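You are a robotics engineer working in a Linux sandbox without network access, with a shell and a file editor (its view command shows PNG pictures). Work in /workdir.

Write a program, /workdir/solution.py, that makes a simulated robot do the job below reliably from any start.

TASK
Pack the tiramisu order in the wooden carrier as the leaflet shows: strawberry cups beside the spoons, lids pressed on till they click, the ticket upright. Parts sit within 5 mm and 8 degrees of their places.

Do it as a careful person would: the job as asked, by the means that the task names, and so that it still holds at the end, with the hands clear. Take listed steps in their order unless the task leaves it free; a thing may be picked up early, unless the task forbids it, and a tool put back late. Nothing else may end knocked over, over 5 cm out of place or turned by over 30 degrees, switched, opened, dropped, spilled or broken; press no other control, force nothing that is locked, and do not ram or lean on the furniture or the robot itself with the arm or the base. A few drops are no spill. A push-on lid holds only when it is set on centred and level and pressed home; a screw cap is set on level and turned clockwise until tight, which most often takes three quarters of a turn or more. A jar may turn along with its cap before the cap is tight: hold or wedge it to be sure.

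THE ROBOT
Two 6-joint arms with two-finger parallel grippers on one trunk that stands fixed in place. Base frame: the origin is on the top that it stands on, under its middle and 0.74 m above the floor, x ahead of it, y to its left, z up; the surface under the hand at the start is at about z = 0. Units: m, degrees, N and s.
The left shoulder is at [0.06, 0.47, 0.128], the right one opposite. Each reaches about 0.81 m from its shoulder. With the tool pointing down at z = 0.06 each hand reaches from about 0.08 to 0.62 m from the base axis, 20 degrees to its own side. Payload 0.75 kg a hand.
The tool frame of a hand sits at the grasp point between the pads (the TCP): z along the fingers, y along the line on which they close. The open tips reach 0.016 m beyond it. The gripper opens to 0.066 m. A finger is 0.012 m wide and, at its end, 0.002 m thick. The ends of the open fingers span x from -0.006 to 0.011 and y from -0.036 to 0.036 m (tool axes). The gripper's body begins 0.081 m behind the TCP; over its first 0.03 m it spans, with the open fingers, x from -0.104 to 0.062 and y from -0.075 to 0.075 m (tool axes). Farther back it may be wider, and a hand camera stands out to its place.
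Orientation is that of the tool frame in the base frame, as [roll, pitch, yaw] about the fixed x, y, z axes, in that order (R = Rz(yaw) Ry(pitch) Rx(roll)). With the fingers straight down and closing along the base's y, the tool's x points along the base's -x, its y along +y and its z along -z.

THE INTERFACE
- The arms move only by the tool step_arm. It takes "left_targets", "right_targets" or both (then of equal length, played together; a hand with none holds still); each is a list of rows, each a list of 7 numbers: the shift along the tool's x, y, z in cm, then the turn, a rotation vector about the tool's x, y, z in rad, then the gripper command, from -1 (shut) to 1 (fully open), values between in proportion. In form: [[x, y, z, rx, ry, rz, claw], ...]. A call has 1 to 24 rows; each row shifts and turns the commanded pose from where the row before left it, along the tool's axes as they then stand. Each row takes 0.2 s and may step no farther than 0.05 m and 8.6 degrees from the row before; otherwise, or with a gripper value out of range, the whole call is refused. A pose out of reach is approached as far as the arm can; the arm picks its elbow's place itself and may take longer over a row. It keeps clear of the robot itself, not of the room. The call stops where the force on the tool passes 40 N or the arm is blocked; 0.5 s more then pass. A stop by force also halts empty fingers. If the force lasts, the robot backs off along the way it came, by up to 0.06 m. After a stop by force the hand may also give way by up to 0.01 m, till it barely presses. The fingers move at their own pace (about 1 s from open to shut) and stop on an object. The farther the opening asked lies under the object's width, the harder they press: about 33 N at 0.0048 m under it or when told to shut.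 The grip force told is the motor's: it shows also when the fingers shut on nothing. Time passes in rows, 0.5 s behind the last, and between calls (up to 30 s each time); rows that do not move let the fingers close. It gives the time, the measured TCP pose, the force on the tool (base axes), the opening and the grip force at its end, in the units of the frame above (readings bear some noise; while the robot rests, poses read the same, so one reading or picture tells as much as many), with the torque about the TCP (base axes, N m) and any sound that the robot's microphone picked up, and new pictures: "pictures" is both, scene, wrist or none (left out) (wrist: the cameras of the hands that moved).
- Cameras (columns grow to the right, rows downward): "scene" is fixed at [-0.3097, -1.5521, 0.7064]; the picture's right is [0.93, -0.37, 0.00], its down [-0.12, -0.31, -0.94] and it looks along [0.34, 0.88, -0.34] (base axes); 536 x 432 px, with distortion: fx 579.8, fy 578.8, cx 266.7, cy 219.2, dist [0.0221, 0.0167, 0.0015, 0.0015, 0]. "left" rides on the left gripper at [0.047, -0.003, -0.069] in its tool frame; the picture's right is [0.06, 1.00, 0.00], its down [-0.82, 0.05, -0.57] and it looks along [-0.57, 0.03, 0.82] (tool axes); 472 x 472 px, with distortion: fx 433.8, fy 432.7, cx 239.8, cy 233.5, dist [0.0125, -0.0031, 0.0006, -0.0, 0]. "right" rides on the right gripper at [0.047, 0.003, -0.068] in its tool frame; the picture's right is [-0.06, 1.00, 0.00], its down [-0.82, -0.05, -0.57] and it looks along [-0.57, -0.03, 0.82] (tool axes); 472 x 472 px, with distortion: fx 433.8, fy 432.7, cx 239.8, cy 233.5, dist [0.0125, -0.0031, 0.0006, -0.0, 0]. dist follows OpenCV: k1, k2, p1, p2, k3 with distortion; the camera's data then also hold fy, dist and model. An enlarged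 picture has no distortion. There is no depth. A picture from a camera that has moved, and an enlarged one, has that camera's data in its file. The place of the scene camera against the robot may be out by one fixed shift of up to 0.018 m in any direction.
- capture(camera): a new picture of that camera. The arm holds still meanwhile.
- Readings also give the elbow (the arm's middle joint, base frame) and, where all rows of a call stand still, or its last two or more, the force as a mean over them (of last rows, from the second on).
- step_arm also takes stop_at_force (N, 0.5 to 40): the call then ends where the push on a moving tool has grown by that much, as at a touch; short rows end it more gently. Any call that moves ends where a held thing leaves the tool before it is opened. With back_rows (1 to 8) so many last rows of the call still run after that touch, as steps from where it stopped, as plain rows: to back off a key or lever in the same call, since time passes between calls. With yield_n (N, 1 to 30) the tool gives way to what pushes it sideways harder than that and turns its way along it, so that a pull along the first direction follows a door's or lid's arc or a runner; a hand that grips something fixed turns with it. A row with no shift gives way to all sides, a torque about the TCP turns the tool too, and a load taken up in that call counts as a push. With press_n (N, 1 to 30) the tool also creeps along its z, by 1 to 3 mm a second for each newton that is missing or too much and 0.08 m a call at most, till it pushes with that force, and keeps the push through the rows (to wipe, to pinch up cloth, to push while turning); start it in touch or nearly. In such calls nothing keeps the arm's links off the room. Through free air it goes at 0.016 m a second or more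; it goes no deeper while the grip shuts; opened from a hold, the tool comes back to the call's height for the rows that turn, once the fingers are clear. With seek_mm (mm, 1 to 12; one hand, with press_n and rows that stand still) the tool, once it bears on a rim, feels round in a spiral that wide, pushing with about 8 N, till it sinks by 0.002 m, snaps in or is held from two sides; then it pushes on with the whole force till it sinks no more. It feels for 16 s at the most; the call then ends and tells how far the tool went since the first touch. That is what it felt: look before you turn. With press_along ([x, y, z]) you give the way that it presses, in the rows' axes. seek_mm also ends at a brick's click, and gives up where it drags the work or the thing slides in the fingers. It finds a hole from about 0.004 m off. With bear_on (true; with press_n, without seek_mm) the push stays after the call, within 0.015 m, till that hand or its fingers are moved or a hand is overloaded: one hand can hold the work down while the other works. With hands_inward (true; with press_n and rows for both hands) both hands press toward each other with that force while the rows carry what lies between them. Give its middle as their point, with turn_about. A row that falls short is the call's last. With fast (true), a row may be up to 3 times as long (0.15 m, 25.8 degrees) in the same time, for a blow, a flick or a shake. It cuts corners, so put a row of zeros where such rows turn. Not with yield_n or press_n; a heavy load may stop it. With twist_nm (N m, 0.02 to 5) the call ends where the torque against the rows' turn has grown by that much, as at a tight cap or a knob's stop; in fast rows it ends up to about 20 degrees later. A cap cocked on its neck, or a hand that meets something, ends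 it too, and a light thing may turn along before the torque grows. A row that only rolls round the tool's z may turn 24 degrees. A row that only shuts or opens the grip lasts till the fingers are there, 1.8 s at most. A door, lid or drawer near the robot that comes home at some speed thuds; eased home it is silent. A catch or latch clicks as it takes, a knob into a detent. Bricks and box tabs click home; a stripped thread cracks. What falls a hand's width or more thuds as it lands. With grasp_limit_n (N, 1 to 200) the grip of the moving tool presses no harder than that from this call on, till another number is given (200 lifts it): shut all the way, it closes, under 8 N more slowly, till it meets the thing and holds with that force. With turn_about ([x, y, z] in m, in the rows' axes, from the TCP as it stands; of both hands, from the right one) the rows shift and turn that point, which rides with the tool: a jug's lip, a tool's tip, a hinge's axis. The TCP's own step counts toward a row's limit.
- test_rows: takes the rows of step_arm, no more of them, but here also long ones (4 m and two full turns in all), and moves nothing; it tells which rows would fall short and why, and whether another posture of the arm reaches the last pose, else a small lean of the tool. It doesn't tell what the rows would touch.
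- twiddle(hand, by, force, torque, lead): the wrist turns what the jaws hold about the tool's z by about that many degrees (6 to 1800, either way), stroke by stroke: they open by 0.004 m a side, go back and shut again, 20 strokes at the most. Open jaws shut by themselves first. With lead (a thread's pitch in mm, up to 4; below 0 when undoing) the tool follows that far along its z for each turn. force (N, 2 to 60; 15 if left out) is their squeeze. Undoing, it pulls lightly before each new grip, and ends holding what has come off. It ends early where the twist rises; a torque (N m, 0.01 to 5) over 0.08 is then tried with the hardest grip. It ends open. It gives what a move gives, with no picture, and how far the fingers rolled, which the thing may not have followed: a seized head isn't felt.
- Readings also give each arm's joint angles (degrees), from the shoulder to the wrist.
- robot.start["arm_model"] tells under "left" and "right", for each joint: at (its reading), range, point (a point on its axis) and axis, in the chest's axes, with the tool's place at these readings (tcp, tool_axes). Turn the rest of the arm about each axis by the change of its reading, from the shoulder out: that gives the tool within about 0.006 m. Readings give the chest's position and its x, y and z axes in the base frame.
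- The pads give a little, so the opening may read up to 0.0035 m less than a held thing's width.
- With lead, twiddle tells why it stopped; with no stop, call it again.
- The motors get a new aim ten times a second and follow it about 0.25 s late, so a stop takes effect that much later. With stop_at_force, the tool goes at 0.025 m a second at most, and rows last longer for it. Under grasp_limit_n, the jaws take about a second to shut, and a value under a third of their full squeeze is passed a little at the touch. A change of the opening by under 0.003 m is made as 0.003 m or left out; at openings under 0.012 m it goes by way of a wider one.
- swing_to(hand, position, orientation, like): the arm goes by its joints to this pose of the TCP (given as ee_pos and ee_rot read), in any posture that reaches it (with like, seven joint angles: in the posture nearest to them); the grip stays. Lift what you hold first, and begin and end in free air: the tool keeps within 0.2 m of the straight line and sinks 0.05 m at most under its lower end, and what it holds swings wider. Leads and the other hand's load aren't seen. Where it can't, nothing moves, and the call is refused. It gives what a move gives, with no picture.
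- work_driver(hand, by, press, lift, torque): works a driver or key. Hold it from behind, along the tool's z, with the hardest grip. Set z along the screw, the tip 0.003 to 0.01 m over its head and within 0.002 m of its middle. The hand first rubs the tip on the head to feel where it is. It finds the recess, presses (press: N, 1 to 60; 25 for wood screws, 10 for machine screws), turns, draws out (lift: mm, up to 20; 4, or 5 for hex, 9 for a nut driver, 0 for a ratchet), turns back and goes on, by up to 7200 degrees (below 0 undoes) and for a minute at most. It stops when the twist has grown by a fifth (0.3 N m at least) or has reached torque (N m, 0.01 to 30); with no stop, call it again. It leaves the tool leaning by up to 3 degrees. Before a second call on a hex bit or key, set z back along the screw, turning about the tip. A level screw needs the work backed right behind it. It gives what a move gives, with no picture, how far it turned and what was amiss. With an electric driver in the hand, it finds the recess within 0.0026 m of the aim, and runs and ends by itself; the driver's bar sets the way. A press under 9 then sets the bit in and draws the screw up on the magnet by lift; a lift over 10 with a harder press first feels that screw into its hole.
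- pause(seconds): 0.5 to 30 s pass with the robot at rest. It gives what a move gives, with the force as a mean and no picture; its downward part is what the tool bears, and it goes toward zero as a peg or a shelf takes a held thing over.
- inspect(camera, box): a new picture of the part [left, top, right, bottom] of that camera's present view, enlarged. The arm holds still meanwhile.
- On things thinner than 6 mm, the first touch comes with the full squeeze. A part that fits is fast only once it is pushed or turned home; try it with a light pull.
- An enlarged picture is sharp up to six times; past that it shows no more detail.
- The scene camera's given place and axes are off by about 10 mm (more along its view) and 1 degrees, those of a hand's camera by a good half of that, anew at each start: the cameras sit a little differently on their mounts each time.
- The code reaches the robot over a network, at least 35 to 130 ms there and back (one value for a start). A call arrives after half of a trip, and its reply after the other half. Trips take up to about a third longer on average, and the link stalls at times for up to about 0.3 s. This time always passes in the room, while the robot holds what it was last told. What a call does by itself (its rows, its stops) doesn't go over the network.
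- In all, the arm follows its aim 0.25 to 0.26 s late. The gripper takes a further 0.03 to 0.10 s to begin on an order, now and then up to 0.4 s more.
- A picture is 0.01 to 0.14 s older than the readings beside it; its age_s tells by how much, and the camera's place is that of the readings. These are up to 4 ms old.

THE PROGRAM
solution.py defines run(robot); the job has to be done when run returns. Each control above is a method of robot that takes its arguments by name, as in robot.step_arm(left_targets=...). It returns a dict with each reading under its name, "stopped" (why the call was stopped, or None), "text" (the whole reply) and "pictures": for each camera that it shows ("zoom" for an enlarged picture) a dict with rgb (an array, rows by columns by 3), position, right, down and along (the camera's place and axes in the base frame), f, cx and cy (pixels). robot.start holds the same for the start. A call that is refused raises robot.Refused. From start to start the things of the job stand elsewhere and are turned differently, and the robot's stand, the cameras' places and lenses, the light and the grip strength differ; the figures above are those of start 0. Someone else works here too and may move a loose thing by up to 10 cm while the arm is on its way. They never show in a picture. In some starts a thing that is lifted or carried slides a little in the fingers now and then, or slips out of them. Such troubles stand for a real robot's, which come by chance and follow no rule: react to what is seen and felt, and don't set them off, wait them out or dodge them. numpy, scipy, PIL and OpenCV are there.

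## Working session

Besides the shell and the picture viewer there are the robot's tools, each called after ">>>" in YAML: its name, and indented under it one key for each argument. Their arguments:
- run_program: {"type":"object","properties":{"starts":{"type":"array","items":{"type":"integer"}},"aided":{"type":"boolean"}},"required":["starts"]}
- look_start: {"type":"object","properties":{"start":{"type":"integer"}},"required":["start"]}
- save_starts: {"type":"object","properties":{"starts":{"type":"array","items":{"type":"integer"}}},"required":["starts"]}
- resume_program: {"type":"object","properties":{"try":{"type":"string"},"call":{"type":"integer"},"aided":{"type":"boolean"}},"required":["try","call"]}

Start 0 reads:
t: 0.0
left_ee_pos: [0.3437, 0.0879, 0.2474]
left_ee_rot: [179.4, -0.4, -180.0]
left_wrist_force: [0.4, -1.4, 1.3]
left_moment: [0.03, 0.04, 0.02]
left_width: 0.066
left_finger_force: 0.0
left_joint angles: [53.4, 27.0, 0.0, 47.7, 0.0, 106.0, 53.3]
left_elbow: [0.173, 0.3179, 0.3679]
right_ee_pos: [0.3905, -0.2898, 0.2425]
right_ee_rot: [-179.6, -0.4, -179.9]
right_wrist_force: [-0.9, -0.7, -0.4]
right_moment: [0.06, -0.01, 0.03]
right_width: 0.066
right_finger_force: 0.0
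right_joint angles: [28.7, 3.8, 0.0, 82.6, -0.1, 94.2, 28.6]
right_elbow: [0.1299, -0.432, 0.4229]
chest position: [-0.0001, -0.0, 0.128]
chest axes: [[1.0, 0.0004, 0.0], [-0.0004, 1.0, 0.0], [0.0, 0.0, 1.0]]
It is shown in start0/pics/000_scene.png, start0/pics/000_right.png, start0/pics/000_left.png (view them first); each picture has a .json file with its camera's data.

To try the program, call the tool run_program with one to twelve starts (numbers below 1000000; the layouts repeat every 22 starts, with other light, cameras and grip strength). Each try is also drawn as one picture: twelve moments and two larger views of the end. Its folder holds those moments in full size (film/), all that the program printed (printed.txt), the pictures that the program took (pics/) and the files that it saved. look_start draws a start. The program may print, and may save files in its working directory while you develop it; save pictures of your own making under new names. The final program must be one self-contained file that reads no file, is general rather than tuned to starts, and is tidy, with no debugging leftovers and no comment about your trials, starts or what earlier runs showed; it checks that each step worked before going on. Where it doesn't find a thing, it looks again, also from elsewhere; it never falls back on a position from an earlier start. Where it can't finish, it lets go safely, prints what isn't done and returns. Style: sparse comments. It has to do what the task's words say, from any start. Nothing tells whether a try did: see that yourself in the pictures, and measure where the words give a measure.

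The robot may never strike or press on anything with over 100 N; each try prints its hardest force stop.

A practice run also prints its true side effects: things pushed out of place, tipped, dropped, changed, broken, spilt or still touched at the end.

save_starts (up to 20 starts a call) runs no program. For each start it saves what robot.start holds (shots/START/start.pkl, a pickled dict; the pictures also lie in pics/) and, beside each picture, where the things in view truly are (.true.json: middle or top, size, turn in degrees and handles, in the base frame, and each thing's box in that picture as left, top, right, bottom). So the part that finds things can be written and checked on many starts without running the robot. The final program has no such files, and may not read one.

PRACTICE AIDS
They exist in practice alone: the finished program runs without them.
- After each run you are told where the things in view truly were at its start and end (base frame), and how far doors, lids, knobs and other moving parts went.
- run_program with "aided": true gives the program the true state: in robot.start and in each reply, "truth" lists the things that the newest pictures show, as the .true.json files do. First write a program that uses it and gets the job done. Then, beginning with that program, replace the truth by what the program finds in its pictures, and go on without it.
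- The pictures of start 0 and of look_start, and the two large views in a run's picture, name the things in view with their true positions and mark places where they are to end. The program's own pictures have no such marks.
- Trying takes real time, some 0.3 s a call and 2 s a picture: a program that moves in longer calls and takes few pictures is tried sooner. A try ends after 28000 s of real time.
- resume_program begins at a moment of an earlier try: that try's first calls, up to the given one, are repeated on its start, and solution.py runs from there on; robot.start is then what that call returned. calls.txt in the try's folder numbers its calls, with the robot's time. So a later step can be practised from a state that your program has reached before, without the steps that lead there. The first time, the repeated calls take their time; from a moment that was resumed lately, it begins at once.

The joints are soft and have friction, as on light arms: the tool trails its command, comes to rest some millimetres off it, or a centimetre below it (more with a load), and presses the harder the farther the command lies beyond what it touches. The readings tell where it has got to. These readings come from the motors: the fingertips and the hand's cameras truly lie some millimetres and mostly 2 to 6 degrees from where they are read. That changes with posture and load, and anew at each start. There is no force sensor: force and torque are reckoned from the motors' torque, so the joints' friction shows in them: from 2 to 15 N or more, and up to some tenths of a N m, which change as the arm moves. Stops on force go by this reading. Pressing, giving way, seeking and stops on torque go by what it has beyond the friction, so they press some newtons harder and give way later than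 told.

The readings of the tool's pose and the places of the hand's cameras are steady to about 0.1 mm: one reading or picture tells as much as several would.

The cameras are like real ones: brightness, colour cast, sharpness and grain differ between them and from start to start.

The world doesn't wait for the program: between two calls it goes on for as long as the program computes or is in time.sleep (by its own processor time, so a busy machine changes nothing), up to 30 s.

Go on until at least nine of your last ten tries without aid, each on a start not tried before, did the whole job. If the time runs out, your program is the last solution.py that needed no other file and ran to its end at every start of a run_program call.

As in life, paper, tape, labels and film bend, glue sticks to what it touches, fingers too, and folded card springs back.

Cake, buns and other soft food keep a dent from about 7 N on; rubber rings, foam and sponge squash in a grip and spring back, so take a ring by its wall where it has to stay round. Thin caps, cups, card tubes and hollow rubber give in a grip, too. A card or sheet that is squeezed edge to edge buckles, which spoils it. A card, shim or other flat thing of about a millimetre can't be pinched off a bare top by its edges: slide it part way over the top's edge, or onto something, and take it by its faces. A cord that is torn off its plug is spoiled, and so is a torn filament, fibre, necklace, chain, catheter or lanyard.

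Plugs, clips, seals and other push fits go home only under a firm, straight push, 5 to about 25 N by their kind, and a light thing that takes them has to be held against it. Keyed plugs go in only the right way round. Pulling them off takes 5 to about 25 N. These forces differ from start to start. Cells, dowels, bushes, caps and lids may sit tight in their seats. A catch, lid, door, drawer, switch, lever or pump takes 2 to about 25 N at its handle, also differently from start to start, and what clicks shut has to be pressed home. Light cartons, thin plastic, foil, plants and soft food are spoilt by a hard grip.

```bash
cd /workdir; ls -laR . | head -50; cat start0/pics/*.json; nproc; free -g; python3 -V
```

```text
.:
total 16
drwxr-xr-x  4 agent agent 4096 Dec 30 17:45 .
drwxr-xr-x 22 root  root  4096 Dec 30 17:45 ..
drwxr-xr-x  2 agent agent 4096 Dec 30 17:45 pics
drwxr-xr-x  3 agent agent 4096 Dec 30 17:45 start0

./pics:
total 8
drwxr-xr-x 2 agent agent 4096 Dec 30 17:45 .
drwxr-xr-x 4 agent agent 4096 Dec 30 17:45 ..

./start0:
total 12
drwxr-xr-x 3 agent agent 4096 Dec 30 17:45 .
drwxr-xr-x 4 agent agent 4096 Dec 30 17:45 ..
drwxr-xr-x 2 agent agent 4096 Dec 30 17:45 pics

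./start0/pics:
total 968
drwxr-xr-x 2 agent agent   4096 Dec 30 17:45 .
drwxr-xr-x 3 agent agent   4096 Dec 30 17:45 ..
-rw-r--r-- 1 agent agent    274 Jan  1  1970 000_left.json
-rw-r--r-- 1 agent agent 347251 Jan  1  1970 000_left.png
-rw-r--r-- 1 agent agent    275 Jan  1  1970 000_right.json
-rw-r--r-- 1 agent agent 242672 Jan  1  1970 000_right.png
-rw-r--r-- 1 agent agent    276 Jan  1  1970 000_scene.json
-rw-r--r-- 1 agent agent 374306 Jan  1  1970 000_scene.png
{"position": [0.2971, 0.0852, 0.3155], "right": [-0.0597, 0.9982, 0.0102], "down": [0.8214, 0.0433, 0.5687], "along": [0.5672, 0.0423, -0.8224], "f": 433.8, "cx": 239.8, "cy": 233.5, "fy": 432.7, "dist": [0.0125, -0.0031, 0.0006, -0.0, 0], "model": "radial", "age_s": 0.018}{"position": [0.3442, -0.2851, 0.3106], "right": [0.0583, 0.9982, -0.0084], "down": [0.8213, -0.0432, 0.5688], "along": [0.5675, -0.04, -0.8225], "f": 433.8, "cx": 239.8, "cy": 233.5, "fy": 432.7, "dist": [0.0125, -0.0031, 0.0006, -0.0, 0], "model": "radial", "age_s": 0.042}{"position": [-0.3097, -1.5521, 0.7064], "right": [0.9307, -0.3659, 0.0], "down": [-0.1234, -0.3139, -0.9414], "along": [0.3445, 0.8761, -0.3373], "f": 579.8, "cx": 266.7, "cy": 219.2, "fy": 578.8, "dist": [0.0221, 0.0167, 0.0015, 0.0015, 0], "model": "radial", "age_s": 0.05}2
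               total        used        free      shared  buff/cache   available
Mem:               3           0           3           0           0           3
Swap:              0           0           0
Python 3.13.15
```

View /workdir/start0/pics/000_scene.png

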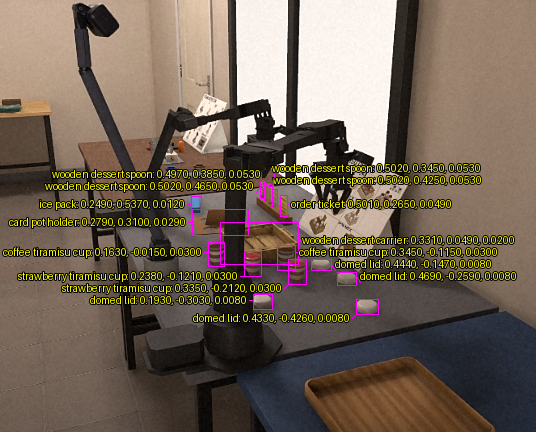

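View /workdir/start0/pics/000_right.png

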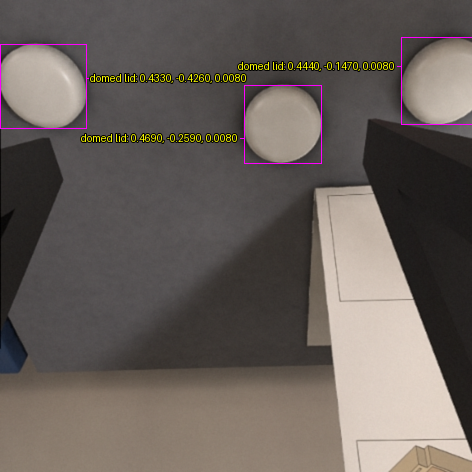

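View /workdir/start0/pics/000_left.png

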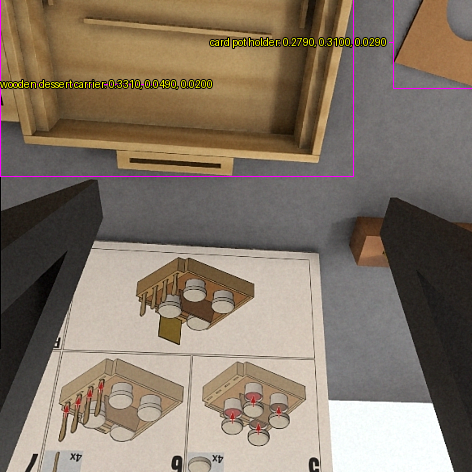

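>>> save_starts:
  starts: [0,1,2,3,4,5,6,7,8,9,10]

```text
shots/0: start.pkl, pics/000_scene.true.json, pics/000_right.true.json, pics/000_left.true.json
shots/1: start.pkl, pics/000_scene.true.json, pics/000_right.true.json, pics/000_left.true.json
shots/2: start.pkl, pics/000_scene.true.json, pics/000_right.true.json, pics/000_left.true.json
shots/3: start.pkl, pics/000_scene.true.json, pics/000_right.true.json, pics/000_left.true.json
shots/4: start.pkl, pics/000_scene.true.json, pics/000_right.true.json, pics/000_left.true.json
shots/5: start.pkl, pics/000_scene.true.json, pics/000_right.true.json, pics/000_left.true.json
shots/6: start.pkl, pics/000_scene.true.json, pics/000_right.true.json, pics/000_left.true.json
shots/7: start.pkl, pics/000_scene.true.json, pics/000_right.true.json, pics/000_left.true.json
shots/8: start.pkl, pics/000_scene.true.json, pics/000_right.true.json, pics/000_left.true.json
shots/9: start.pkl, pics/000_scene.true.json, pics/000_right.true.json, pics/000_left.true.json
shots/10: start.pkl, pics/000_scene.true.json, pics/000_right.true.json, pics/000_left.true.json
```

>>> look_start:
  start: 1

```text
t: 0.0
left_ee_pos: [0.3457, 0.0798, 0.2537]
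left_ee_rot: [179.3, -0.5, 179.9]
left_wrist_force: [-0.6, 0.0, -0.6]
left_moment: [-0.04, 0.03, 0.0]
left_width: 0.066
left_finger_force: 0.0
left_joint angles: [53.8, 30.2, 0.0, 41.2, 0.0, 109.5, 53.7]
left_elbow: [0.1791, 0.307, 0.358]
right_ee_pos: [0.3757, -0.2771, 0.2474]
right_ee_rot: [-179.6, -0.5, -179.9]
right_wrist_force: [-0.3, 1.1, -0.4]
right_moment: [-0.03, -0.06, -0.02]
right_width: 0.066
right_finger_force: 0.0
right_joint angles: [31.4, 2.6, 0.0, 83.2, 0.0, 94.8, 31.3]
right_elbow: [0.122, -0.432, 0.425]
chest position: [0.0, 0.0002, 0.128]
chest axes: [[1.0, 0.0, 0.0], [0.0, 1.0, 0.0], [0.0, 0.0, 1.0]]
pictures: runs/002_start1/pics/000_scene.png, runs/002_start1/pics/000_right.png, runs/002_start1/pics/000_left.png
```

```bash
cd /workdir; ls -R shots/0 runs; for f in shots/0/pics/*.true.json; do echo $f; cat $f; echo; done; python3 -c "
import pickle
d=pickle.load(open('shots/0/start.pkl','rb'))
for k,v in d.items():
    if k=='pictures':
        for c,p in v.items(): print(c,{a:(b if a!='rgb' else b.shape) for a,b in p.items()})
    else: print(k,repr(v))
"; pip list 2>/dev/null
```

```text
runs:
002_start1

runs/002_start1:
pics

runs/002_start1/pics:
000_left.json
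000_left.png
000_right.json
000_right.png
000_scene.json
000_scene.png

shots/0:
pics
start.pkl

shots/0/pics:
000_left.json
000_left.png
000_left.true.json
000_right.json
000_right.png
000_right.true.json
000_scene.json
000_scene.png
000_scene.true.json
shots/0/pics/000_left.true.json
{"time_s": 0.0, "things": [{"name": "wooden dessert carrier", "centre": [0.331, 0.049, 0.02], "size": [0.22, 0.204, 0.04], "yaw": -90.0, "tilt": 0, "foot_top_z": [0.0, 0.04], "box": [0, -6, 353, 176]}, {"name": "ice pack", "centre": [0.249, 0.537, 0.012], "size": [0.15, 0.036, 0.024], "yaw": -105.0, "tilt": 0, "foot_top_z": [0.0, 0.024]}, {"name": "card pot holder", "centre": [0.279, 0.31, 0.029], "size": [0.185, 0.175, 0.058], "yaw": 170.0, "tilt": 0, "foot_top_z": [0.0, 0.058], "box": [393, -6, 480, 88]}, {"name": "coffee tiramisu cup", "centre": [0.163, -0.015, 0.03], "size": [0.051, 0.051, 0.06], "yaw": 14.0, "tilt": 0, "foot_top_z": [0.0, 0.06]}, {"name": "strawberry tiramisu cup", "centre": [0.238, -0.121, 0.03], "size": [0.051, 0.051, 0.06], "yaw": 66.0, "tilt": 0, "foot_top_z": [0.0, 0.06]}, {"name": "coffee tiramisu cup", "centre": [0.345, -0.115, 0.03], "size": [0.051, 0.051, 0.06], "yaw": -39.0, "tilt": 0, "foot_top_z": [0.0, 0.06]}, {"name": "strawberry tiramisu cup", "centre": [0.335, -0.212, 0.03], "size": [0.051, 0.051, 0.06], "yaw": -148.0, "tilt": 0, "foot_top_z": [0.0, 0.06]}, {"name": "wooden dessert spoon", "centre": [0.502, 0.465, 0.053], "size": [0.002, 0.017, 0.094], "yaw": -90.0, "tilt": 3, "foot_top_z": [0.006, 0.1]}, {"name": "wooden dessert spoon", "centre": [0.502, 0.425, 0.053], "size": [0.002, 0.017, 0.094], "yaw": -90.0, "tilt": 3, "foot_top_z": [0.006, 0.1]}, {"name": "wooden dessert spoon", "centre": [0.497, 0.385, 0.053], "size": [0.002, 0.017, 0.094], "yaw":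 -90.0, "tilt": 3, "foot_top_z": [0.006, 0.1]}, {"name": "wooden dessert spoon", "centre": [0.502, 0.345, 0.053], "size": [0.002, 0.017, 0.094], "yaw": -90.0, "tilt": 3, "foot_top_z": [0.006, 0.1]}, {"name": "order ticket", "centre": [0.501, 0.265, 0.049], "size": [0.06, 0.002, 0.085], "yaw": -90.0, "tilt": 2, "foot_top_z": [0.006, 0.091]}, {"name": "domed lid", "centre": [0.193, -0.303, 0.008], "size": [0.056, 0.056, 0.016], "yaw": 133.0, "tilt": 0, "foot_top_z": [0.0, 0.017]}, {"name": "domed lid", "centre": [0.433, -0.426, 0.008], "size": [0.056, 0.056, 0.016], "yaw": -30.0, "tilt": 0, "foot_top_z": [0.0, 0.017]}, {"name": "domed lid", "centre": [0.444, -0.147, 0.008], "size": [0.056, 0.056, 0.016], "yaw": -82.0, "tilt": 0, "foot_top_z": [0.0, 0.017]}, {"name": "domed lid", "centre": [0.469, -0.259, 0.008], "size": [0.056, 0.056, 0.016], "yaw": -108.0, "tilt": 0, "foot_top_z": [0.0, 0.017]}]}
shots/0/pics/000_right.true.json
{"time_s": 0.0, "things": [{"name": "wooden dessert carrier", "centre": [0.331, 0.049, 0.02], "size": [0.22, 0.204, 0.04], "yaw": -90.0, "tilt": 0, "foot_top_z": [0.0, 0.04]}, {"name": "ice pack", "centre": [0.249, 0.537, 0.012], "size": [0.15, 0.036, 0.024], "yaw": -105.0, "tilt": 0, "foot_top_z": [0.0, 0.024]}, {"name": "card pot holder", "centre": [0.279, 0.31, 0.029], "size": [0.185, 0.175, 0.058], "yaw": 170.0, "tilt": 0, "foot_top_z": [0.0, 0.058]}, {"name": "coffee tiramisu cup", "centre": [0.163, -0.015, 0.03], "size": [0.051, 0.051, 0.06], "yaw": 14.0, "tilt": 0, "foot_top_z": [0.0, 0.06]}, {"name": "strawberry tiramisu cup", "centre": [0.238, -0.121, 0.03], "size": [0.051, 0.051, 0.06], "yaw": 66.0, "tilt": 0, "foot_top_z": [0.0, 0.06]}, {"name": "coffee tiramisu cup", "centre": [0.345, -0.115, 0.03], "size": [0.051, 0.051, 0.06], "yaw":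 -39.0, "tilt": 0, "foot_top_z": [0.0, 0.06]}, {"name": "strawberry tiramisu cup", "centre": [0.335, -0.212, 0.03], "size": [0.051, 0.051, 0.06], "yaw": -148.0, "tilt": 0, "foot_top_z": [0.0, 0.06]}, {"name": "wooden dessert spoon", "centre": [0.502, 0.465, 0.053], "size": [0.002, 0.017, 0.094], "yaw": -90.0, "tilt": 3, "foot_top_z": [0.006, 0.1]}, {"name": "wooden dessert spoon", "centre": [0.502, 0.425, 0.053], "size": [0.002, 0.017, 0.094], "yaw": -90.0, "tilt": 3, "foot_top_z": [0.006, 0.1]}, {"name": "wooden dessert spoon", "centre": [0.497, 0.385, 0.053], "size": [0.002, 0.017, 0.094], "yaw": -90.0, "tilt": 3, "foot_top_z": [0.006, 0.1]}, {"name": "wooden dessert spoon", "centre": [0.502, 0.345, 0.053], "size": [0.002, 0.017, 0.094], "yaw": -90.0, "tilt": 3, "foot_top_z": [0.006, 0.1]}, {"name": "order ticket", "centre": [0.501, 0.265, 0.049], "size": [0.06, 0.002, 0.085], "yaw": -90.0, "tilt": 2, "foot_top_z": [0.006, 0.091]}, {"name": "domed lid", "centre": [0.193, -0.303, 0.008], "size": [0.056, 0.056, 0.016], "yaw": 133.0, "tilt": 0, "foot_top_z": [0.0, 0.017]}, {"name": "domed lid", "centre": [0.433, -0.426, 0.008], "size": [0.056, 0.056, 0.016], "yaw": -30.0, "tilt": 0, "foot_top_z": [0.0, 0.017], "box": [0, 44, 86, 128]}, {"name": "domed lid", "centre": [0.444, -0.147, 0.008], "size": [0.056, 0.056, 0.016], "yaw": -82.0, "tilt": 0, "foot_top_z": [0.0, 0.017], "box": [401, 37, 480, 124]}, {"name": "domed lid", "centre": [0.469, -0.259, 0.008], "size": [0.056, 0.056, 0.016], "yaw": -108.0, "tilt": 0, "foot_top_z": [0.0, 0.017], "box": [244, 85, 321, 163]}]}
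shots/0/pics/000_scene.true.json
{"time_s": 0.0, "things": [{"name": "wooden dessert carrier", "centre": [0.331, 0.049, 0.02], "size": [0.22, 0.204, 0.04], "yaw": -90.0, "tilt": 0, "foot_top_z": [0.0, 0.04], "box": [220, 222, 298, 264]}, {"name": "ice pack", "centre": [0.249, 0.537, 0.012], "size": [0.15, 0.036, 0.024], "yaw": -105.0, "tilt": 0, "foot_top_z": [0.0, 0.024], "box": [191, 196, 201, 213]}, {"name": "card pot holder", "centre": [0.279, 0.31, 0.029], "size": [0.185, 0.175, 0.058], "yaw": 170.0, "tilt": 0, "foot_top_z": [0.0, 0.058], "box": [192, 209, 248, 235]}, {"name": "coffee tiramisu cup", "centre": [0.163, -0.015, 0.03], "size": [0.051, 0.051, 0.06], "yaw": 14.0, "tilt": 0, "foot_top_z": [0.0, 0.06], "box": [208, 242, 224, 266]}, {"name": "strawberry tiramisu cup", "centre": [0.238, -0.121, 0.03], "size": [0.051, 0.051, 0.06], "yaw": 66.0, "tilt": 0, "foot_top_z": [0.0, 0.06], "box": [244, 251, 261, 276]}, {"name": "coffee tiramisu cup", "centre": [0.345, -0.115, 0.03], "size": [0.051, 0.051, 0.06], "yaw": -39.0, "tilt": 0, "foot_top_z": [0.0, 0.06], "box": [277, 245, 295, 270]}, {"name": "strawberry tiramisu cup", "centre": [0.335, -0.212, 0.03], "size": [0.051, 0.051, 0.06], "yaw": -148.0, "tilt": 0, "foot_top_z": [0.0, 0.06], "box": [288, 259, 306, 284]}, {"name": "wooden dessert spoon", "centre": [0.502, 0.465, 0.053], "size": [0.002, 0.017, 0.094], "yaw": -90.0, "tilt": 3, "foot_top_z": [0.006, 0.1], "box": [260, 181, 265, 198]}, {"name": "wooden dessert spoon", "centre": [0.502, 0.425, 0.053], "size": [0.002, 0.017, 0.094], "yaw": -90.0, "tilt": 3, "foot_top_z": [0.006, 0.1], "box": [264, 183, 269, 201]}, {"name": "wooden dessert spoon", "centre": [0.497, 0.385, 0.053], "size": [0.002, 0.017, 0.094], "yaw": -90.0, "tilt": 3, "foot_top_z": [0.006, 0.1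], "box": [267, 186, 272, 205]}, {"name": "wooden dessert spoon", "centre": [0.502, 0.345, 0.053], "size": [0.002, 0.017, 0.094], "yaw": -90.0, "tilt": 3, "foot_top_z": [0.006, 0.1], "box": [272, 189, 277, 207]}, {"name": "order ticket", "centre": [0.501, 0.265, 0.049], "size": [0.06, 0.002, 0.085], "yaw": -90.0, "tilt": 2, "foot_top_z": [0.006, 0.091], "box": [280, 195, 287, 216]}, {"name": "domed lid", "centre": [0.193, -0.303, 0.008], "size": [0.056, 0.056, 0.016], "yaw": 133.0, "tilt": 0, "foot_top_z": [0.0, 0.017], "box": [253, 294, 272, 309]}, {"name": "domed lid", "centre": [0.433, -0.426, 0.008], "size": [0.056, 0.056, 0.016], "yaw": -30.0, "tilt": 0, "foot_top_z": [0.0, 0.017], "box": [356, 299, 378, 314]}, {"name": "domed lid", "centre": [0.444, -0.147, 0.008], "size": [0.056, 0.056, 0.016], "yaw": -82.0, "tilt": 0, "foot_top_z": [0.0, 0.017], "box": [311, 259, 331, 270]}, {"name": "domed lid", "centre": [0.469, -0.259, 0.008], "size": [0.056, 0.056, 0.016], "yaw": -108.0, "tilt": 0, "foot_top_z": [0.0, 0.017], "box": [337, 272, 356, 285]}]}
stopped None
text 't: 0.0\nleft_ee_pos: [0.3437, 0.0879, 0.2474]\nleft_ee_rot: [179.4, -0.4, -180.0]\nleft_wrist_force: [0.4, -1.4, 1.3]\nleft_moment: [0.03, 0.04, 0.02]\nleft_width: 0.066\nleft_finger_force: 0.0\nleft_joint angles: [53.4, 27.0, 0.0, 47.7, 0.0, 106.0, 53.3]\nleft_elbow: [0.173, 0.3179, 0.3679]\nright_ee_pos: [0.3905, -0.2898, 0.2425]\nright_ee_rot: [-179.6, -0.4, -179.9]\nright_wrist_force: [-0.9, -0.7, -0.4]\nright_moment: [0.06, -0.01, 0.03]\nright_width: 0.066\nright_finger_force: 0.0\nright_joint angles: [28.7, 3.8, 0.0, 82.6, -0.1, 94.2, 28.6]\nright_elbow: [0.1299, -0.432, 0.4229]\nchest position: [-0.0001, -0.0, 0.128]\nchest axes: [[1.0, 0.0004, 0.0], [-0.0004, 1.0, 0.0], [0.0, 0.0, 1.0]]'
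t 0.0
left_ee_pos [0.3437, 0.0879, 0.2474]
left_ee_rot [179.4, -0.4, -180.0]
left_wrist_force [0.4, -1.4, 1.3]
left_moment [0.03, 0.04, 0.02]
left_width 0.066
left_finger_force 0.0
left_joint angles [53.4, 27.0, 0.0, 47.7, 0.0, 106.0, 53.3]
left_elbow [0.173, 0.3179, 0.3679]
right_ee_pos [0.3905, -0.2898, 0.2425]
right_ee_rot [-179.6, -0.4, -179.9]
right_wrist_force [-0.9, -0.7, -0.4]
right_moment [0.06, -0.01, 0.03]
right_width 0.066
right_finger_force 0.0
right_joint angles [28.7, 3.8, 0.0, 82.6, -0.1, 94.2, 28.6]
right_elbow [0.1299, -0.432, 0.4229]
chest position [-0.0001, -0.0, 0.128]
chest axes [[1.0, 0.0004, 0.0], [-0.0004, 1.0, 0.0], [0.0, 0.0, 1.0]]
scene {'position': array([-0.3097, -1.5521,  0.7064]), 'right': array([ 0.9307, -0.3659,  0.    ]), 'down': array([-0.1234, -0.3139, -0.9414]), 'along': array([ 0.3445,  0.8761, -0.3373]), 'f': 579.8, 'cx': 266.7, 'cy': 219.2, 'fy': 578.8, 'dist': array([0.0221, 0.0167, 0.0015, 0.0015, 0.    ]), 'model': 'radial', 'age_s': 0.05, 'rgb': (432, 536, 3)}
right {'position': array([ 0.3442, -0.2851,  0.3106]), 'right': array([ 0.0583,  0.9982, -0.0084]), 'down': array([ 0.8213, -0.0432,  0.5688]), 'along': array([ 0.5675, -0.04  , -0.8225]), 'f': 433.8, 'cx': 239.8, 'cy': 233.5, 'fy': 432.7, 'dist': array([ 0.0125, -0.0031,  0.0006, -0.    ,  0.    ]), 'model': 'radial', 'age_s': 0.042, 'rgb': (472, 472, 3)}
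left {'position': array([0.2971, 0.0852, 0.3155]), 'right': array([-0.0597,  0.9982,  0.0102]), 'down': array([0.8214, 0.0433, 0.5687]), 'along': array([ 0.5672,  0.0423, -0.8224]), 'f': 433.8, 'cx': 239.8, 'cy': 233.5, 'fy': 432.7, 'dist': array([ 0.0125, -0.0031,  0.0006, -0.    ,  0.    ]), 'model': 'radial', 'age_s': 0.018, 'rgb': (472, 472, 3)}
arm_model {'left': {'at': [53.42, 27.02, 0.0, 47.72, 0.01, 106.03, 53.32], 'range': [[-175.0, 175.0], [-104.0, 70.0], [0.0, 0.0], [2.0, 178.0], [-175.0, 175.0], [-105.0, 126.0], [-175.0, 175.0]], 'point': [[0.06, 0.47, -0.048], [0.06, 0.47, 0.0], [0.06, 0.47, 0.0], [0.1728, 0.3179, 0.2402], [0.2878, 0.163, 0.2929], [0.3453, 0.0855, 0.3192], [0.3444, 0.0866, 0.2144]], 'axis': [[0.0, 0.0, -1.0], [0.8031, 0.5959, 0.0], [0.0, 0.0, 0.0], [0.8031, 0.5959, 0.0], [-0.5749, 0.7748, -0.2631], [0.8031, 0.5958, -0.0002], [0.0083, -0.0108, 0.9999]], 'slides': [False, False, False, False, False, False, False], 'tcp': [0.3437, 0.0877, 0.1194], 'tool_axes': [[-1.0, 0.001, 0.0075], [0.0011, 0.9999, 0.0108], [-0.0075, 0.0108, -0.9999]]}, 'right': {'at': [28.67, 3.76, 0.0, 82.62, -0.13, 94.22, 28.58], 'range': [[-175.0, 175.0], [-104.0, 70.0], [0.0, 0.0], [2.0, 178.0], [-175.0, 175.0], [-105.0, 126.0], [-175.0, 175.0]], 'point': [[0.06, -0.47, -0.048], [0.06, -0.47, 0.0], [0.06, -0.47, 0.0], [0.1294, -0.4321, 0.2955], [0.3045, -0.3363, 0.3081], [0.3921, -0.2884, 0.3145], [0.3912, -0.2892, 0.2097]], 'axis': [[0.0, 0.0, 1.0], [-0.4798, 0.8774, 0.0], [0.0, 0.0, 0.0], [-0.4798, 0.8774, 0.0], [0.8756, 0.4788, 0.0633], [-0.4796, 0.8775, -0.0023], [-0.0079, -0.007, -0.9999]], 'slides': [False, False, False, False, False, False, False], 'tcp': [0.3906, -0.2898, 0.1147], 'tool_axes': [[-1.0, -0.0006, 0.0071], [-0.0006, 1.0, -0.007], [-0.0071, -0.007, -1.0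]]}}
```

View /workdir/runs/002_start1/pics/000_scene.png

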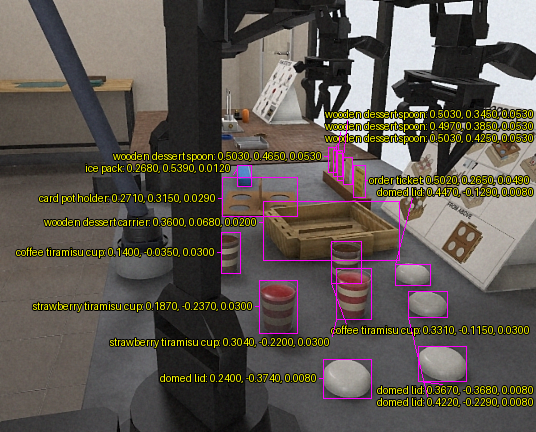

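>>> save_starts:
  starts: [11,12,13,14,15,16,17,18,19,20,21]

```text
shots/11: start.pkl, pics/000_scene.true.json, pics/000_right.true.json, pics/000_left.true.json
shots/12: start.pkl, pics/000_scene.true.json, pics/000_right.true.json, pics/000_left.true.json
shots/13: start.pkl, pics/000_scene.true.json, pics/000_right.true.json, pics/000_left.true.json
shots/14: start.pkl, pics/000_scene.true.json, pics/000_right.true.json, pics/000_left.true.json
shots/15: start.pkl, pics/000_scene.true.json, pics/000_right.true.json, pics/000_left.true.json
shots/16: start.pkl, pics/000_scene.true.json, pics/000_right.true.json, pics/000_left.true.json
shots/17: start.pkl, pics/000_scene.true.json, pics/000_right.true.json, pics/000_left.true.json
shots/18: start.pkl, pics/000_scene.true.json, pics/000_right.true.json, pics/000_left.true.json
shots/19: start.pkl, pics/000_scene.true.json, pics/000_right.true.json, pics/000_left.true.json
shots/20: start.pkl, pics/000_scene.true.json, pics/000_right.true.json, pics/000_left.true.json
shots/21: start.pkl, pics/000_scene.true.json, pics/000_right.true.json, pics/000_left.true.json
```

```bash
cd /workdir; mkdir -p tmp; cat > tmp/mont.py <<'E'
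import pickle,json,numpy as np
from PIL import Image
for part in range(2):
    ims=[pickle.load(open(f'shots/{s}/start.pkl','rb'))['pictures']['scene']['rgb'] for s in range(part*12,min(22,part*12+12))]
    W=Image.new('RGB',(536*4,432*3))
    for i,im in enumerate(ims): W.paste(Image.fromarray(im),(536*(i%4),432*(i//4)))
    W.save(f'tmp/scenes{part}.png')
for s in range(22):
    d=pickle.load(open(f'shots/{s}/start.pkl','rb'))
    p=d['pictures']['scene']
    print(s,p['position'],p['along'],p['f'],p['rgb'].shape, d['pictures']['left']['f'], d['left_ee_pos'],d['right_ee_pos'],d['chest position'])
    t=json.load(open(f'shots/{s}/pics/000_scene.true.json'))['things']
    print('   ',' | '.join(f"{x['name'].split()[0][:3]}{x['name'].split()[-1][:3]} {x['centre'][0]:.3f},{x['centre'][1]:.3f},{x['yaw']:.0f}" for x in t))
E
python3 tmp/mont.py
```

```text
0 [-0.3097 -1.5521  0.7064] [ 0.3445  0.8761 -0.3373] 579.8 (432, 536, 3) 433.8 [0.3437, 0.0879, 0.2474] [0.3905, -0.2898, 0.2425] [-0.0001, -0.0, 0.128]
    woocar 0.331,0.049,-90 | icepac 0.249,0.537,-105 | carhol 0.279,0.310,170 | cofcup 0.163,-0.015,14 | strcup 0.238,-0.121,66 | cofcup 0.345,-0.115,-39 | strcup 0.335,-0.212,-148 | woospo 0.502,0.465,-90 | woospo 0.502,0.425,-90 | woospo 0.497,0.385,-90 | woospo 0.502,0.345,-90 | ordtic 0.501,0.265,-90 | domlid 0.193,-0.303,133 | domlid 0.433,-0.426,-30 | domlid 0.444,-0.147,-82 | domlid 0.469,-0.259,-108
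1 [ 0.0447 -0.8452  0.3849] [ 0.1978  0.9225 -0.3316] 513.7 (432, 536, 3) 433.8 [0.3457, 0.0798, 0.2537] [0.3757, -0.2771, 0.2474] [0.0, 0.0002, 0.128]
    woocar 0.360,0.068,-175 | icepac 0.268,0.539,-97 | carhol 0.271,0.315,-103 | cofcup 0.140,-0.035,-154 | strcup 0.187,-0.237,122 | cofcup 0.331,-0.115,14 | strcup 0.304,-0.220,91 | woospo 0.503,0.465,-90 | woospo 0.503,0.425,-90 | woospo 0.497,0.385,-90 | woospo 0.503,0.345,-90 | ordtic 0.502,0.265,-90 | domlid 0.240,-0.374,111 | domlid 0.367,-0.368,106 | domlid 0.447,-0.129,115 | domlid 0.422,-0.229,-13
2 [0.041  1.0167 0.4262] [ 0.2673 -0.8826 -0.3869] 500.2 (432, 536, 3) 433.8 [0.2797, 0.0779, 0.2761] [0.361, -0.2111, 0.2193] [-0.0001, 0.0001, 0.1279]
    woocar 0.347,0.070,-90 | icepac 0.292,0.588,2 | carhol 0.281,0.342,-69 | cofcup 0.295,-0.092,-135 | strcup 0.171,-0.188,94 | cofcup 0.387,-0.120,-125 | strcup 0.250,-0.215,-124 | woospo 0.502,0.465,-90 | woospo 0.502,0.425,-90 | woospo 0.497,0.385,-90 | woospo 0.502,0.345,-90 | ordtic 0.501,0.265,-90 | domlid 0.196,-0.367,55 | domlid 0.327,-0.422,140 | domlid 0.468,-0.123,-77 | domlid 0.381,-0.300,-4
3 [-0.0584  0.905   0.4616] [ 0.3012 -0.8558 -0.4206] 451.4 (432, 536, 3) 433.8 [0.3963, 0.4692, 0.25] [0.2956, -0.4401, 0.2542] [0.0002, 0.0001, 0.1278]
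    woocar 0.297,-0.032,-88 | icepac 0.266,0.441,152 | carhol 0.215,0.226,64 | cofcup 0.072,-0.297,131 | strcup 0.204,-0.402,117 | cofcup 0.122,-0.089,-38 | strcup 0.197,-0.259,-157 | woospo 0.403,0.365,-90 | woospo 0.403,0.325,-90 | woospo 0.397,0.285,-90 | woospo 0.403,0.245,-90 | ordtic 0.402,0.165,-90 | domlid 0.413,-0.431,-118 | domlid 0.373,-0.224,-60 | domlid 0.361,-0.344,-78 | lealea 0.536,-0.100,-90
4 [-0.0203  0.98    0.5756] [ 0.2903 -0.8109 -0.5081] 491.9 (432, 536, 3) 433.8 [0.2789, 0.0802, 0.2703] [0.3269, -0.2612, 0.2611] [-0.0, -0.0001, 0.1279]
    woocar 0.261,0.065,150 | icepac 0.400,0.549,-124 | carhol 0.358,0.335,-93 | cofcup 0.281,-0.172,110 | cofcup 0.380,-0.139,-16 | strcup 0.379,-0.244,12 | woospo 0.502,0.465,-90 | woospo 0.502,0.425,-90 | woospo 0.497,0.385,-90 | woospo 0.502,0.345,-90 | ordtic 0.501,0.265,-90 | domlid 0.183,-0.365,-7 | domlid 0.385,-0.353,87 | domlid 0.468,-0.106,-124 | domlid 0.478,-0.218,-90 | lealea 0.628,-0.045,-91
5 [-0.1043  0.9918  0.542 ] [ 0.3449 -0.8029 -0.4863] 506.0 (432, 536, 3) 433.8 [0.2801, 0.0792, 0.2783] [0.3634, -0.206, 0.2209] [0.0001, -0.0, 0.1279]
    woocar 0.294,0.089,101 | icepac 0.373,0.597,128 | carhol 0.285,0.364,-139 | cofcup 0.185,-0.124,108 | cofcup 0.367,-0.131,0 | strcup 0.376,-0.219,52 | woospo 0.503,0.465,-90 | woospo 0.503,0.425,-90 | woospo 0.497,0.385,-90 | woospo 0.503,0.345,-90 | ordtic 0.502,0.265,-90 | domlid 0.158,-0.286,-85 | domlid 0.274,-0.385,158 | domlid 0.454,-0.115,-84 | domlid 0.471,-0.243,-123 | lealea 0.633,-0.012,-93
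6 [-0.0945 -0.8944  0.3463] [ 0.3957  0.8735 -0.2836] 551.6 (432, 536, 3) 433.8 [0.3506, 0.0555, 0.2189] [0.3048, -0.2873, 0.3326] [0.0001, 0.0, 0.1281]
    woocar 0.311,0.013,45 | carhol 0.250,0.328,115 | cofcup 0.238,-0.181,-97 | strcup 0.084,-0.150,135 | cofcup 0.320,-0.185,-10 | strcup 0.295,-0.312,106 | woospo 0.453,0.415,-90 | woospo 0.453,0.375,-90 | woospo 0.447,0.335,-90 | woospo 0.453,0.295,-90 | ordtic 0.452,0.215,-90 | domlid 0.205,-0.368,75 | domlid 0.207,-0.484,-10 | domlid 0.429,-0.190,-80 | domlid 0.415,-0.309,-8 | lealea 0.589,-0.078,-91
7 [-0.3527 -0.6113  0.5439] [ 0.6755  0.5656 -0.473 ] 551.6 (432, 536, 3) 433.8 [0.3422, 0.0921, 0.2184] [0.3632, -0.2078, 0.22] [-0.0001, 0.0001, 0.1279]
    woocar 0.316,0.090,-92 | icepac 0.474,0.524,-176 | carhol 0.254,0.366,178 | cofcup 0.263,-0.105,74 | strcup 0.202,-0.192,90 | cofcup 0.377,-0.075,-38 | strcup 0.290,-0.191,42 | woospo 0.502,0.465,-90 | woospo 0.502,0.425,-90 | woospo 0.497,0.385,-90 | woospo 0.502,0.345,-90 | ordtic 0.501,0.265,-90 | domlid 0.122,-0.318,-135 | domlid 0.433,-0.328,5 | domlid 0.474,-0.068,89 | domlid 0.429,-0.219,174
8 [-0.4221 -0.6858  0.4612] [ 0.7065  0.6253 -0.3316] 508.3 (432, 536, 3) 433.8 [0.3314, 0.1255, 0.2205] [0.2965, -0.1943, 0.2608] [-0.0001, 0.0001, 0.128]
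    woocar 0.319,0.066,-84 | icepac 0.279,0.536,113 | carhol 0.254,0.306,-94 | cofcup 0.134,-0.011,-67 | strcup 0.128,-0.147,-24 | cofcup 0.227,-0.124,32 | strcup 0.326,-0.119,17 | woospo 0.452,0.465,-90 | woospo 0.452,0.425,-90 | woospo 0.447,0.385,-90 | woospo 0.452,0.345,-90 | ordtic 0.451,0.265,-90 | domlid 0.178,-0.285,-130 | domlid 0.335,-0.424,-36 | domlid 0.425,-0.139,172 | domlid 0.396,-0.313,-174
9 [-0.3919 -0.592   0.5718] [ 0.705   0.5432 -0.456 ] 554.9 (432, 536, 3) 433.8 [0.3717, 0.6592, 0.2356] [0.2758, -0.2228, 0.3286] [0.0002, 0.0, 0.1279]
    woocar 0.321,0.073,178 | icepac 0.406,0.521,122 | carhol 0.318,0.297,-82 | cofcup 0.231,-0.090,155 | strcup 0.144,-0.165,62 | cofcup 0.347,-0.148,6 | strcup 0.308,-0.291,128 | woospo 0.502,0.465,-90 | woospo 0.502,0.425,-90 | woospo 0.497,0.385,-90 | woospo 0.502,0.345,-90 | ordtic 0.501,0.265,-90 | domlid 0.151,-0.348,98 | domlid 0.363,-0.391,12 | domlid 0.457,-0.107,-111 | domlid 0.464,-0.271,72
10 [ 0.062  -0.987   0.5354] [ 0.1526  0.8678 -0.4729] 487.6 (432, 536, 3) 433.8 [0.3533, 0.03, 0.2162] [0.3114, -0.321, 0.3089] [0.0001, 0.0, 0.1281]
    woocar 0.319,-0.011,-91 | icepac 0.488,0.473,12 | carhol 0.251,0.264,180 | cofcup 0.109,-0.093,-162 | strcup 0.268,-0.292,105 | cofcup 0.352,-0.233,-84 | strcup 0.355,-0.379,-117 | woospo 0.502,0.365,-90 | woospo 0.502,0.325,-90 | woospo 0.497,0.285,-90 | woospo 0.503,0.245,-90 | ordtic 0.502,0.165,-90 | domlid 0.250,-0.413,-74 | domlid 0.325,-0.529,36 | domlid 0.478,-0.218,-106 | domlid 0.443,-0.327,148
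11 [ 0.1224 -0.8244  0.4207] [ 0.1332  0.9049 -0.4042] 455.5 (432, 536, 3) 433.8 [0.3493, 0.0603, 0.2186] [0.3014, -0.1864, 0.295] [-0.0001, 0.0001, 0.1281]
    woocar 0.313,0.079,-88 | icepac 0.295,0.536,32 | carhol 0.314,0.343,-68 | cofcup 0.194,-0.116,-59 | strcup 0.073,-0.227,42 | cofcup 0.311,-0.129,49 | strcup 0.374,-0.229,-19 | woospo 0.502,0.465,-90 | woospo 0.502,0.425,-90 | woospo 0.497,0.385,-90 | woospo 0.502,0.345,-90 | ordtic 0.501,0.265,-90 | domlid 0.198,-0.294,154 | domlid 0.295,-0.356,145 | domlid 0.421,-0.131,6 | domlid 0.445,-0.321,-158
12 [-0.3105  1.2792  0.4587] [ 0.43   -0.8627 -0.2663] 579.8 (432, 536, 3) 433.8 [0.3517, 0.0436, 0.2188] [0.429, -0.3737, 0.2469] [-0.0, -0.0, 0.1279]
    woocar 0.308,0.069,-98 | icepac 0.393,0.576,10 | carhol 0.291,0.362,-95 | cofcup 0.110,-0.005,3 | strcup 0.236,-0.111,-73 | cofcup 0.476,-0.049,-150 | strcup 0.273,-0.267,6 | woospo 0.503,0.465,-90 | woospo 0.503,0.425,-90 | woospo 0.497,0.385,-90 | woospo 0.503,0.345,-90 | ordtic 0.502,0.265,-90 | domlid 0.198,-0.424,-161 | domlid 0.407,-0.374,-81 | domlid 0.435,-0.183,-82 | domlid 0.499,-0.292,-82
13 [-0.3609  1.2532  0.5342] [ 0.4379 -0.8368 -0.3287] 579.8 (432, 536, 3) 433.8 [0.3414, 0.096, 0.2191] [0.3682, -0.1991, 0.2202] [0.0002, 0.0, 0.128]
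    woocar 0.395,0.071,-74 | icepac 0.318,0.546,-143 | carhol 0.257,0.345,64 | cofcup 0.155,-0.049,12 | strcup 0.268,-0.137,-47 | cofcup 0.366,-0.158,-10 | strcup 0.298,-0.233,-86 | woospo 0.502,0.465,-90 | woospo 0.502,0.425,-90 | woospo 0.497,0.385,-90 | woospo 0.502,0.345,-90 | ordtic 0.501,0.265,-90 | domlid 0.130,-0.335,103 | domlid 0.326,-0.367,117 | domlid 0.463,-0.169,-76 | domlid 0.488,-0.306,78
14 [-0.0102 -0.8177  0.4372] [ 0.2881  0.8573 -0.4267] 537.8 (432, 536, 3) 433.8 [0.3464, 0.0773, 0.2419] [0.3464, -0.2335, 0.2209] [-0.0001, 0.0001, 0.1281]
    woocar 0.369,0.067,-94 | icepac 0.200,0.587,-66 | carhol 0.314,0.359,30 | cofcup 0.201,-0.056,109 | cofcup 0.388,-0.126,-2 | strcup 0.204,-0.227,-86 | woospo 0.503,0.465,-90 | woospo 0.503,0.425,-90 | woospo 0.497,0.385,-90 | woospo 0.503,0.345,-90 | ordtic 0.502,0.265,-90 | domlid 0.195,-0.386,-170 | domlid 0.388,-0.363,-95 | domlid 0.460,-0.115,-87 | domlid 0.414,-0.213,13 | lealea 0.622,-0.064,-91
15 [-0.3831 -0.6258  0.5052] [ 0.7294  0.558  -0.3958] 570.9 (432, 536, 3) 433.8 [0.3408, 0.0973, 0.2201] [0.2965, -0.1934, 0.2689] [0.0, 0.0, 0.1279]
    woocar 0.377,0.056,79 | icepac 0.415,0.505,118 | carhol 0.305,0.306,-97 | cofcup 0.203,-0.064,-59 | strcup 0.184,-0.160,-98 | cofcup 0.334,-0.136,-26 | strcup 0.341,-0.237,51 | woospo 0.502,0.465,-90 | woospo 0.502,0.425,-90 | woospo 0.497,0.385,-90 | woospo 0.502,0.345,-90 | ordtic 0.501,0.265,-90 | domlid 0.173,-0.310,5 | domlid 0.391,-0.391,150 | domlid 0.455,-0.132,76 | domlid 0.461,-0.256,-62
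16 [-0.0767  1.1077  0.4852] [ 0.2481 -0.8788 -0.4075] 534.2 (432, 536, 3) 433.8 [0.3394, 0.1003, 0.2193] [0.3477, -0.2326, 0.2209] [0.0, -0.0, 0.1279]
    woocar 0.306,0.120,-81 | icepac 0.250,0.564,126 | carhol 0.290,0.369,-166 | cofcup 0.141,-0.010,167 | strcup 0.055,-0.123,65 | cofcup 0.302,-0.097,9 | strcup 0.164,-0.218,68 | woospo 0.453,0.465,-90 | woospo 0.453,0.425,-90 | woospo 0.447,0.385,-90 | woospo 0.453,0.345,-90 | ordtic 0.452,0.265,-90 | domlid 0.035,-0.271,99 | domlid 0.305,-0.266,82 | domlid 0.420,-0.197,-13 | domlid 0.423,-0.306,115
17 [-0.2941  0.8882  0.3614] [ 0.6026 -0.7616 -0.2385] 391.6 (432, 536, 3) 433.8 [0.3975, 0.6063, 0.2102] [0.2909, -0.3011, 0.3369] [0.0, 0.0001, 0.128]
    woocar 0.411,-0.024,-94 | icepac 0.256,0.420,89 | carhol 0.227,0.228,-176 | cofcup 0.224,-0.178,129 | strcup 0.242,-0.302,100 | cofcup 0.362,-0.227,48 | strcup 0.338,-0.334,41 | woospo 0.503,0.365,-90 | woospo 0.503,0.325,-90 | woospo 0.497,0.285,-90 | woospo 0.503,0.245,-90 | ordtic 0.502,0.165,-90 | domlid 0.155,-0.271,-99 | domlid 0.209,-0.432,-71 | domlid 0.449,-0.216,-107 | domlid 0.434,-0.369,-124
18 [-0.7251  1.3684  0.6274] [ 0.5648 -0.7714 -0.293 ] 579.8 (432, 536, 3) 433.8 [0.3968, 0.4695, 0.2683] [0.3328, -0.4504, 0.2731] [-0.0001, -0.0001, 0.128]
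    woocar 0.313,-0.028,-88 | icepac 0.299,0.442,-137 | carhol 0.152,0.224,-21 | cofcup 0.243,-0.256,180 | strcup 0.093,-0.324,66 | cofcup 0.356,-0.210,179 | strcup 0.340,-0.283,15 | woospo 0.503,0.365,-90 | woospo 0.503,0.325,-90 | woospo 0.497,0.285,-90 | woospo 0.503,0.245,-90 | ordtic 0.502,0.165,-90 | domlid 0.236,-0.452,-157 | domlid 0.435,-0.506,39 | domlid 0.458,-0.249,-89 | domlid 0.411,-0.378,59
19 [-0.1241  1.3097  0.5207] [ 0.2966 -0.8975 -0.3264] 579.8 (432, 536, 3) 433.8 [0.3515, 0.0497, 0.2182] [0.2921, -0.1997, 0.2876] [0.0001, 0.0001, 0.1279]
    woocar 0.335,0.094,-117 | icepac 0.293,0.548,-177 | carhol 0.259,0.366,170 | cofcup 0.149,-0.147,-90 | strcup 0.204,-0.294,-164 | cofcup 0.264,-0.107,-36 | strcup 0.295,-0.215,21 | woospo 0.502,0.465,-90 | woospo 0.502,0.425,-90 | woospo 0.497,0.385,-90 | woospo 0.502,0.345,-90 | ordtic 0.501,0.265,-90 | domlid 0.198,-0.433,-91 | domlid 0.422,-0.415,5 | domlid 0.474,-0.147,50 | domlid 0.567,-0.292,-51
20 [-0.1417 -0.9202  0.3772] [ 0.3742  0.8864 -0.2724] 419.7 (432, 536, 3) 433.8 [0.2898, 0.0114, 0.2179] [0.3283, -0.3682, 0.264] [-0.0001, -0.0, 0.1278]
    woocar 0.260,-0.026,-93 | icepac 0.262,0.482,-151 | carhol 0.263,0.243,-116 | cofcup 0.043,-0.136,-123 | cofcup 0.312,-0.194,-12 | woospo 0.453,0.295,-90 | ordtic 0.452,0.215,-90 | domlid 0.274,-0.341,-175 | domlid 0.380,-0.454,85 | domlid 0.401,-0.243,-128 | domlid 0.490,-0.372,-79 | lealea 0.568,-0.067,-86
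21 [-0.4947  2.125   0.9623] [ 0.3093 -0.8745 -0.3736] 579.8 (432, 536, 3) 433.8 [0.3416, 0.0949, 0.2197] [0.366, -0.249, 0.2208] [-0.0, 0.0, 0.1279]
    woocar 0.312,0.084,-97 | icepac 0.395,0.571,103 | carhol 0.295,0.334,-80 | cofcup 0.201,-0.091,-168 | strcup 0.116,-0.112,80 | cofcup 0.364,-0.118,170 | strcup 0.233,-0.166,-6 | woospo 0.502,0.465,-90 | woospo 0.502,0.425,-90 | woospo 0.497,0.385,-90 | woospo 0.502,0.345,-90 | ordtic 0.501,0.265,-90 | domlid 0.110,-0.291,53 | domlid 0.366,-0.305,140 | domlid 0.465,-0.095,-45 | domlid 0.425,-0.215,-85
```

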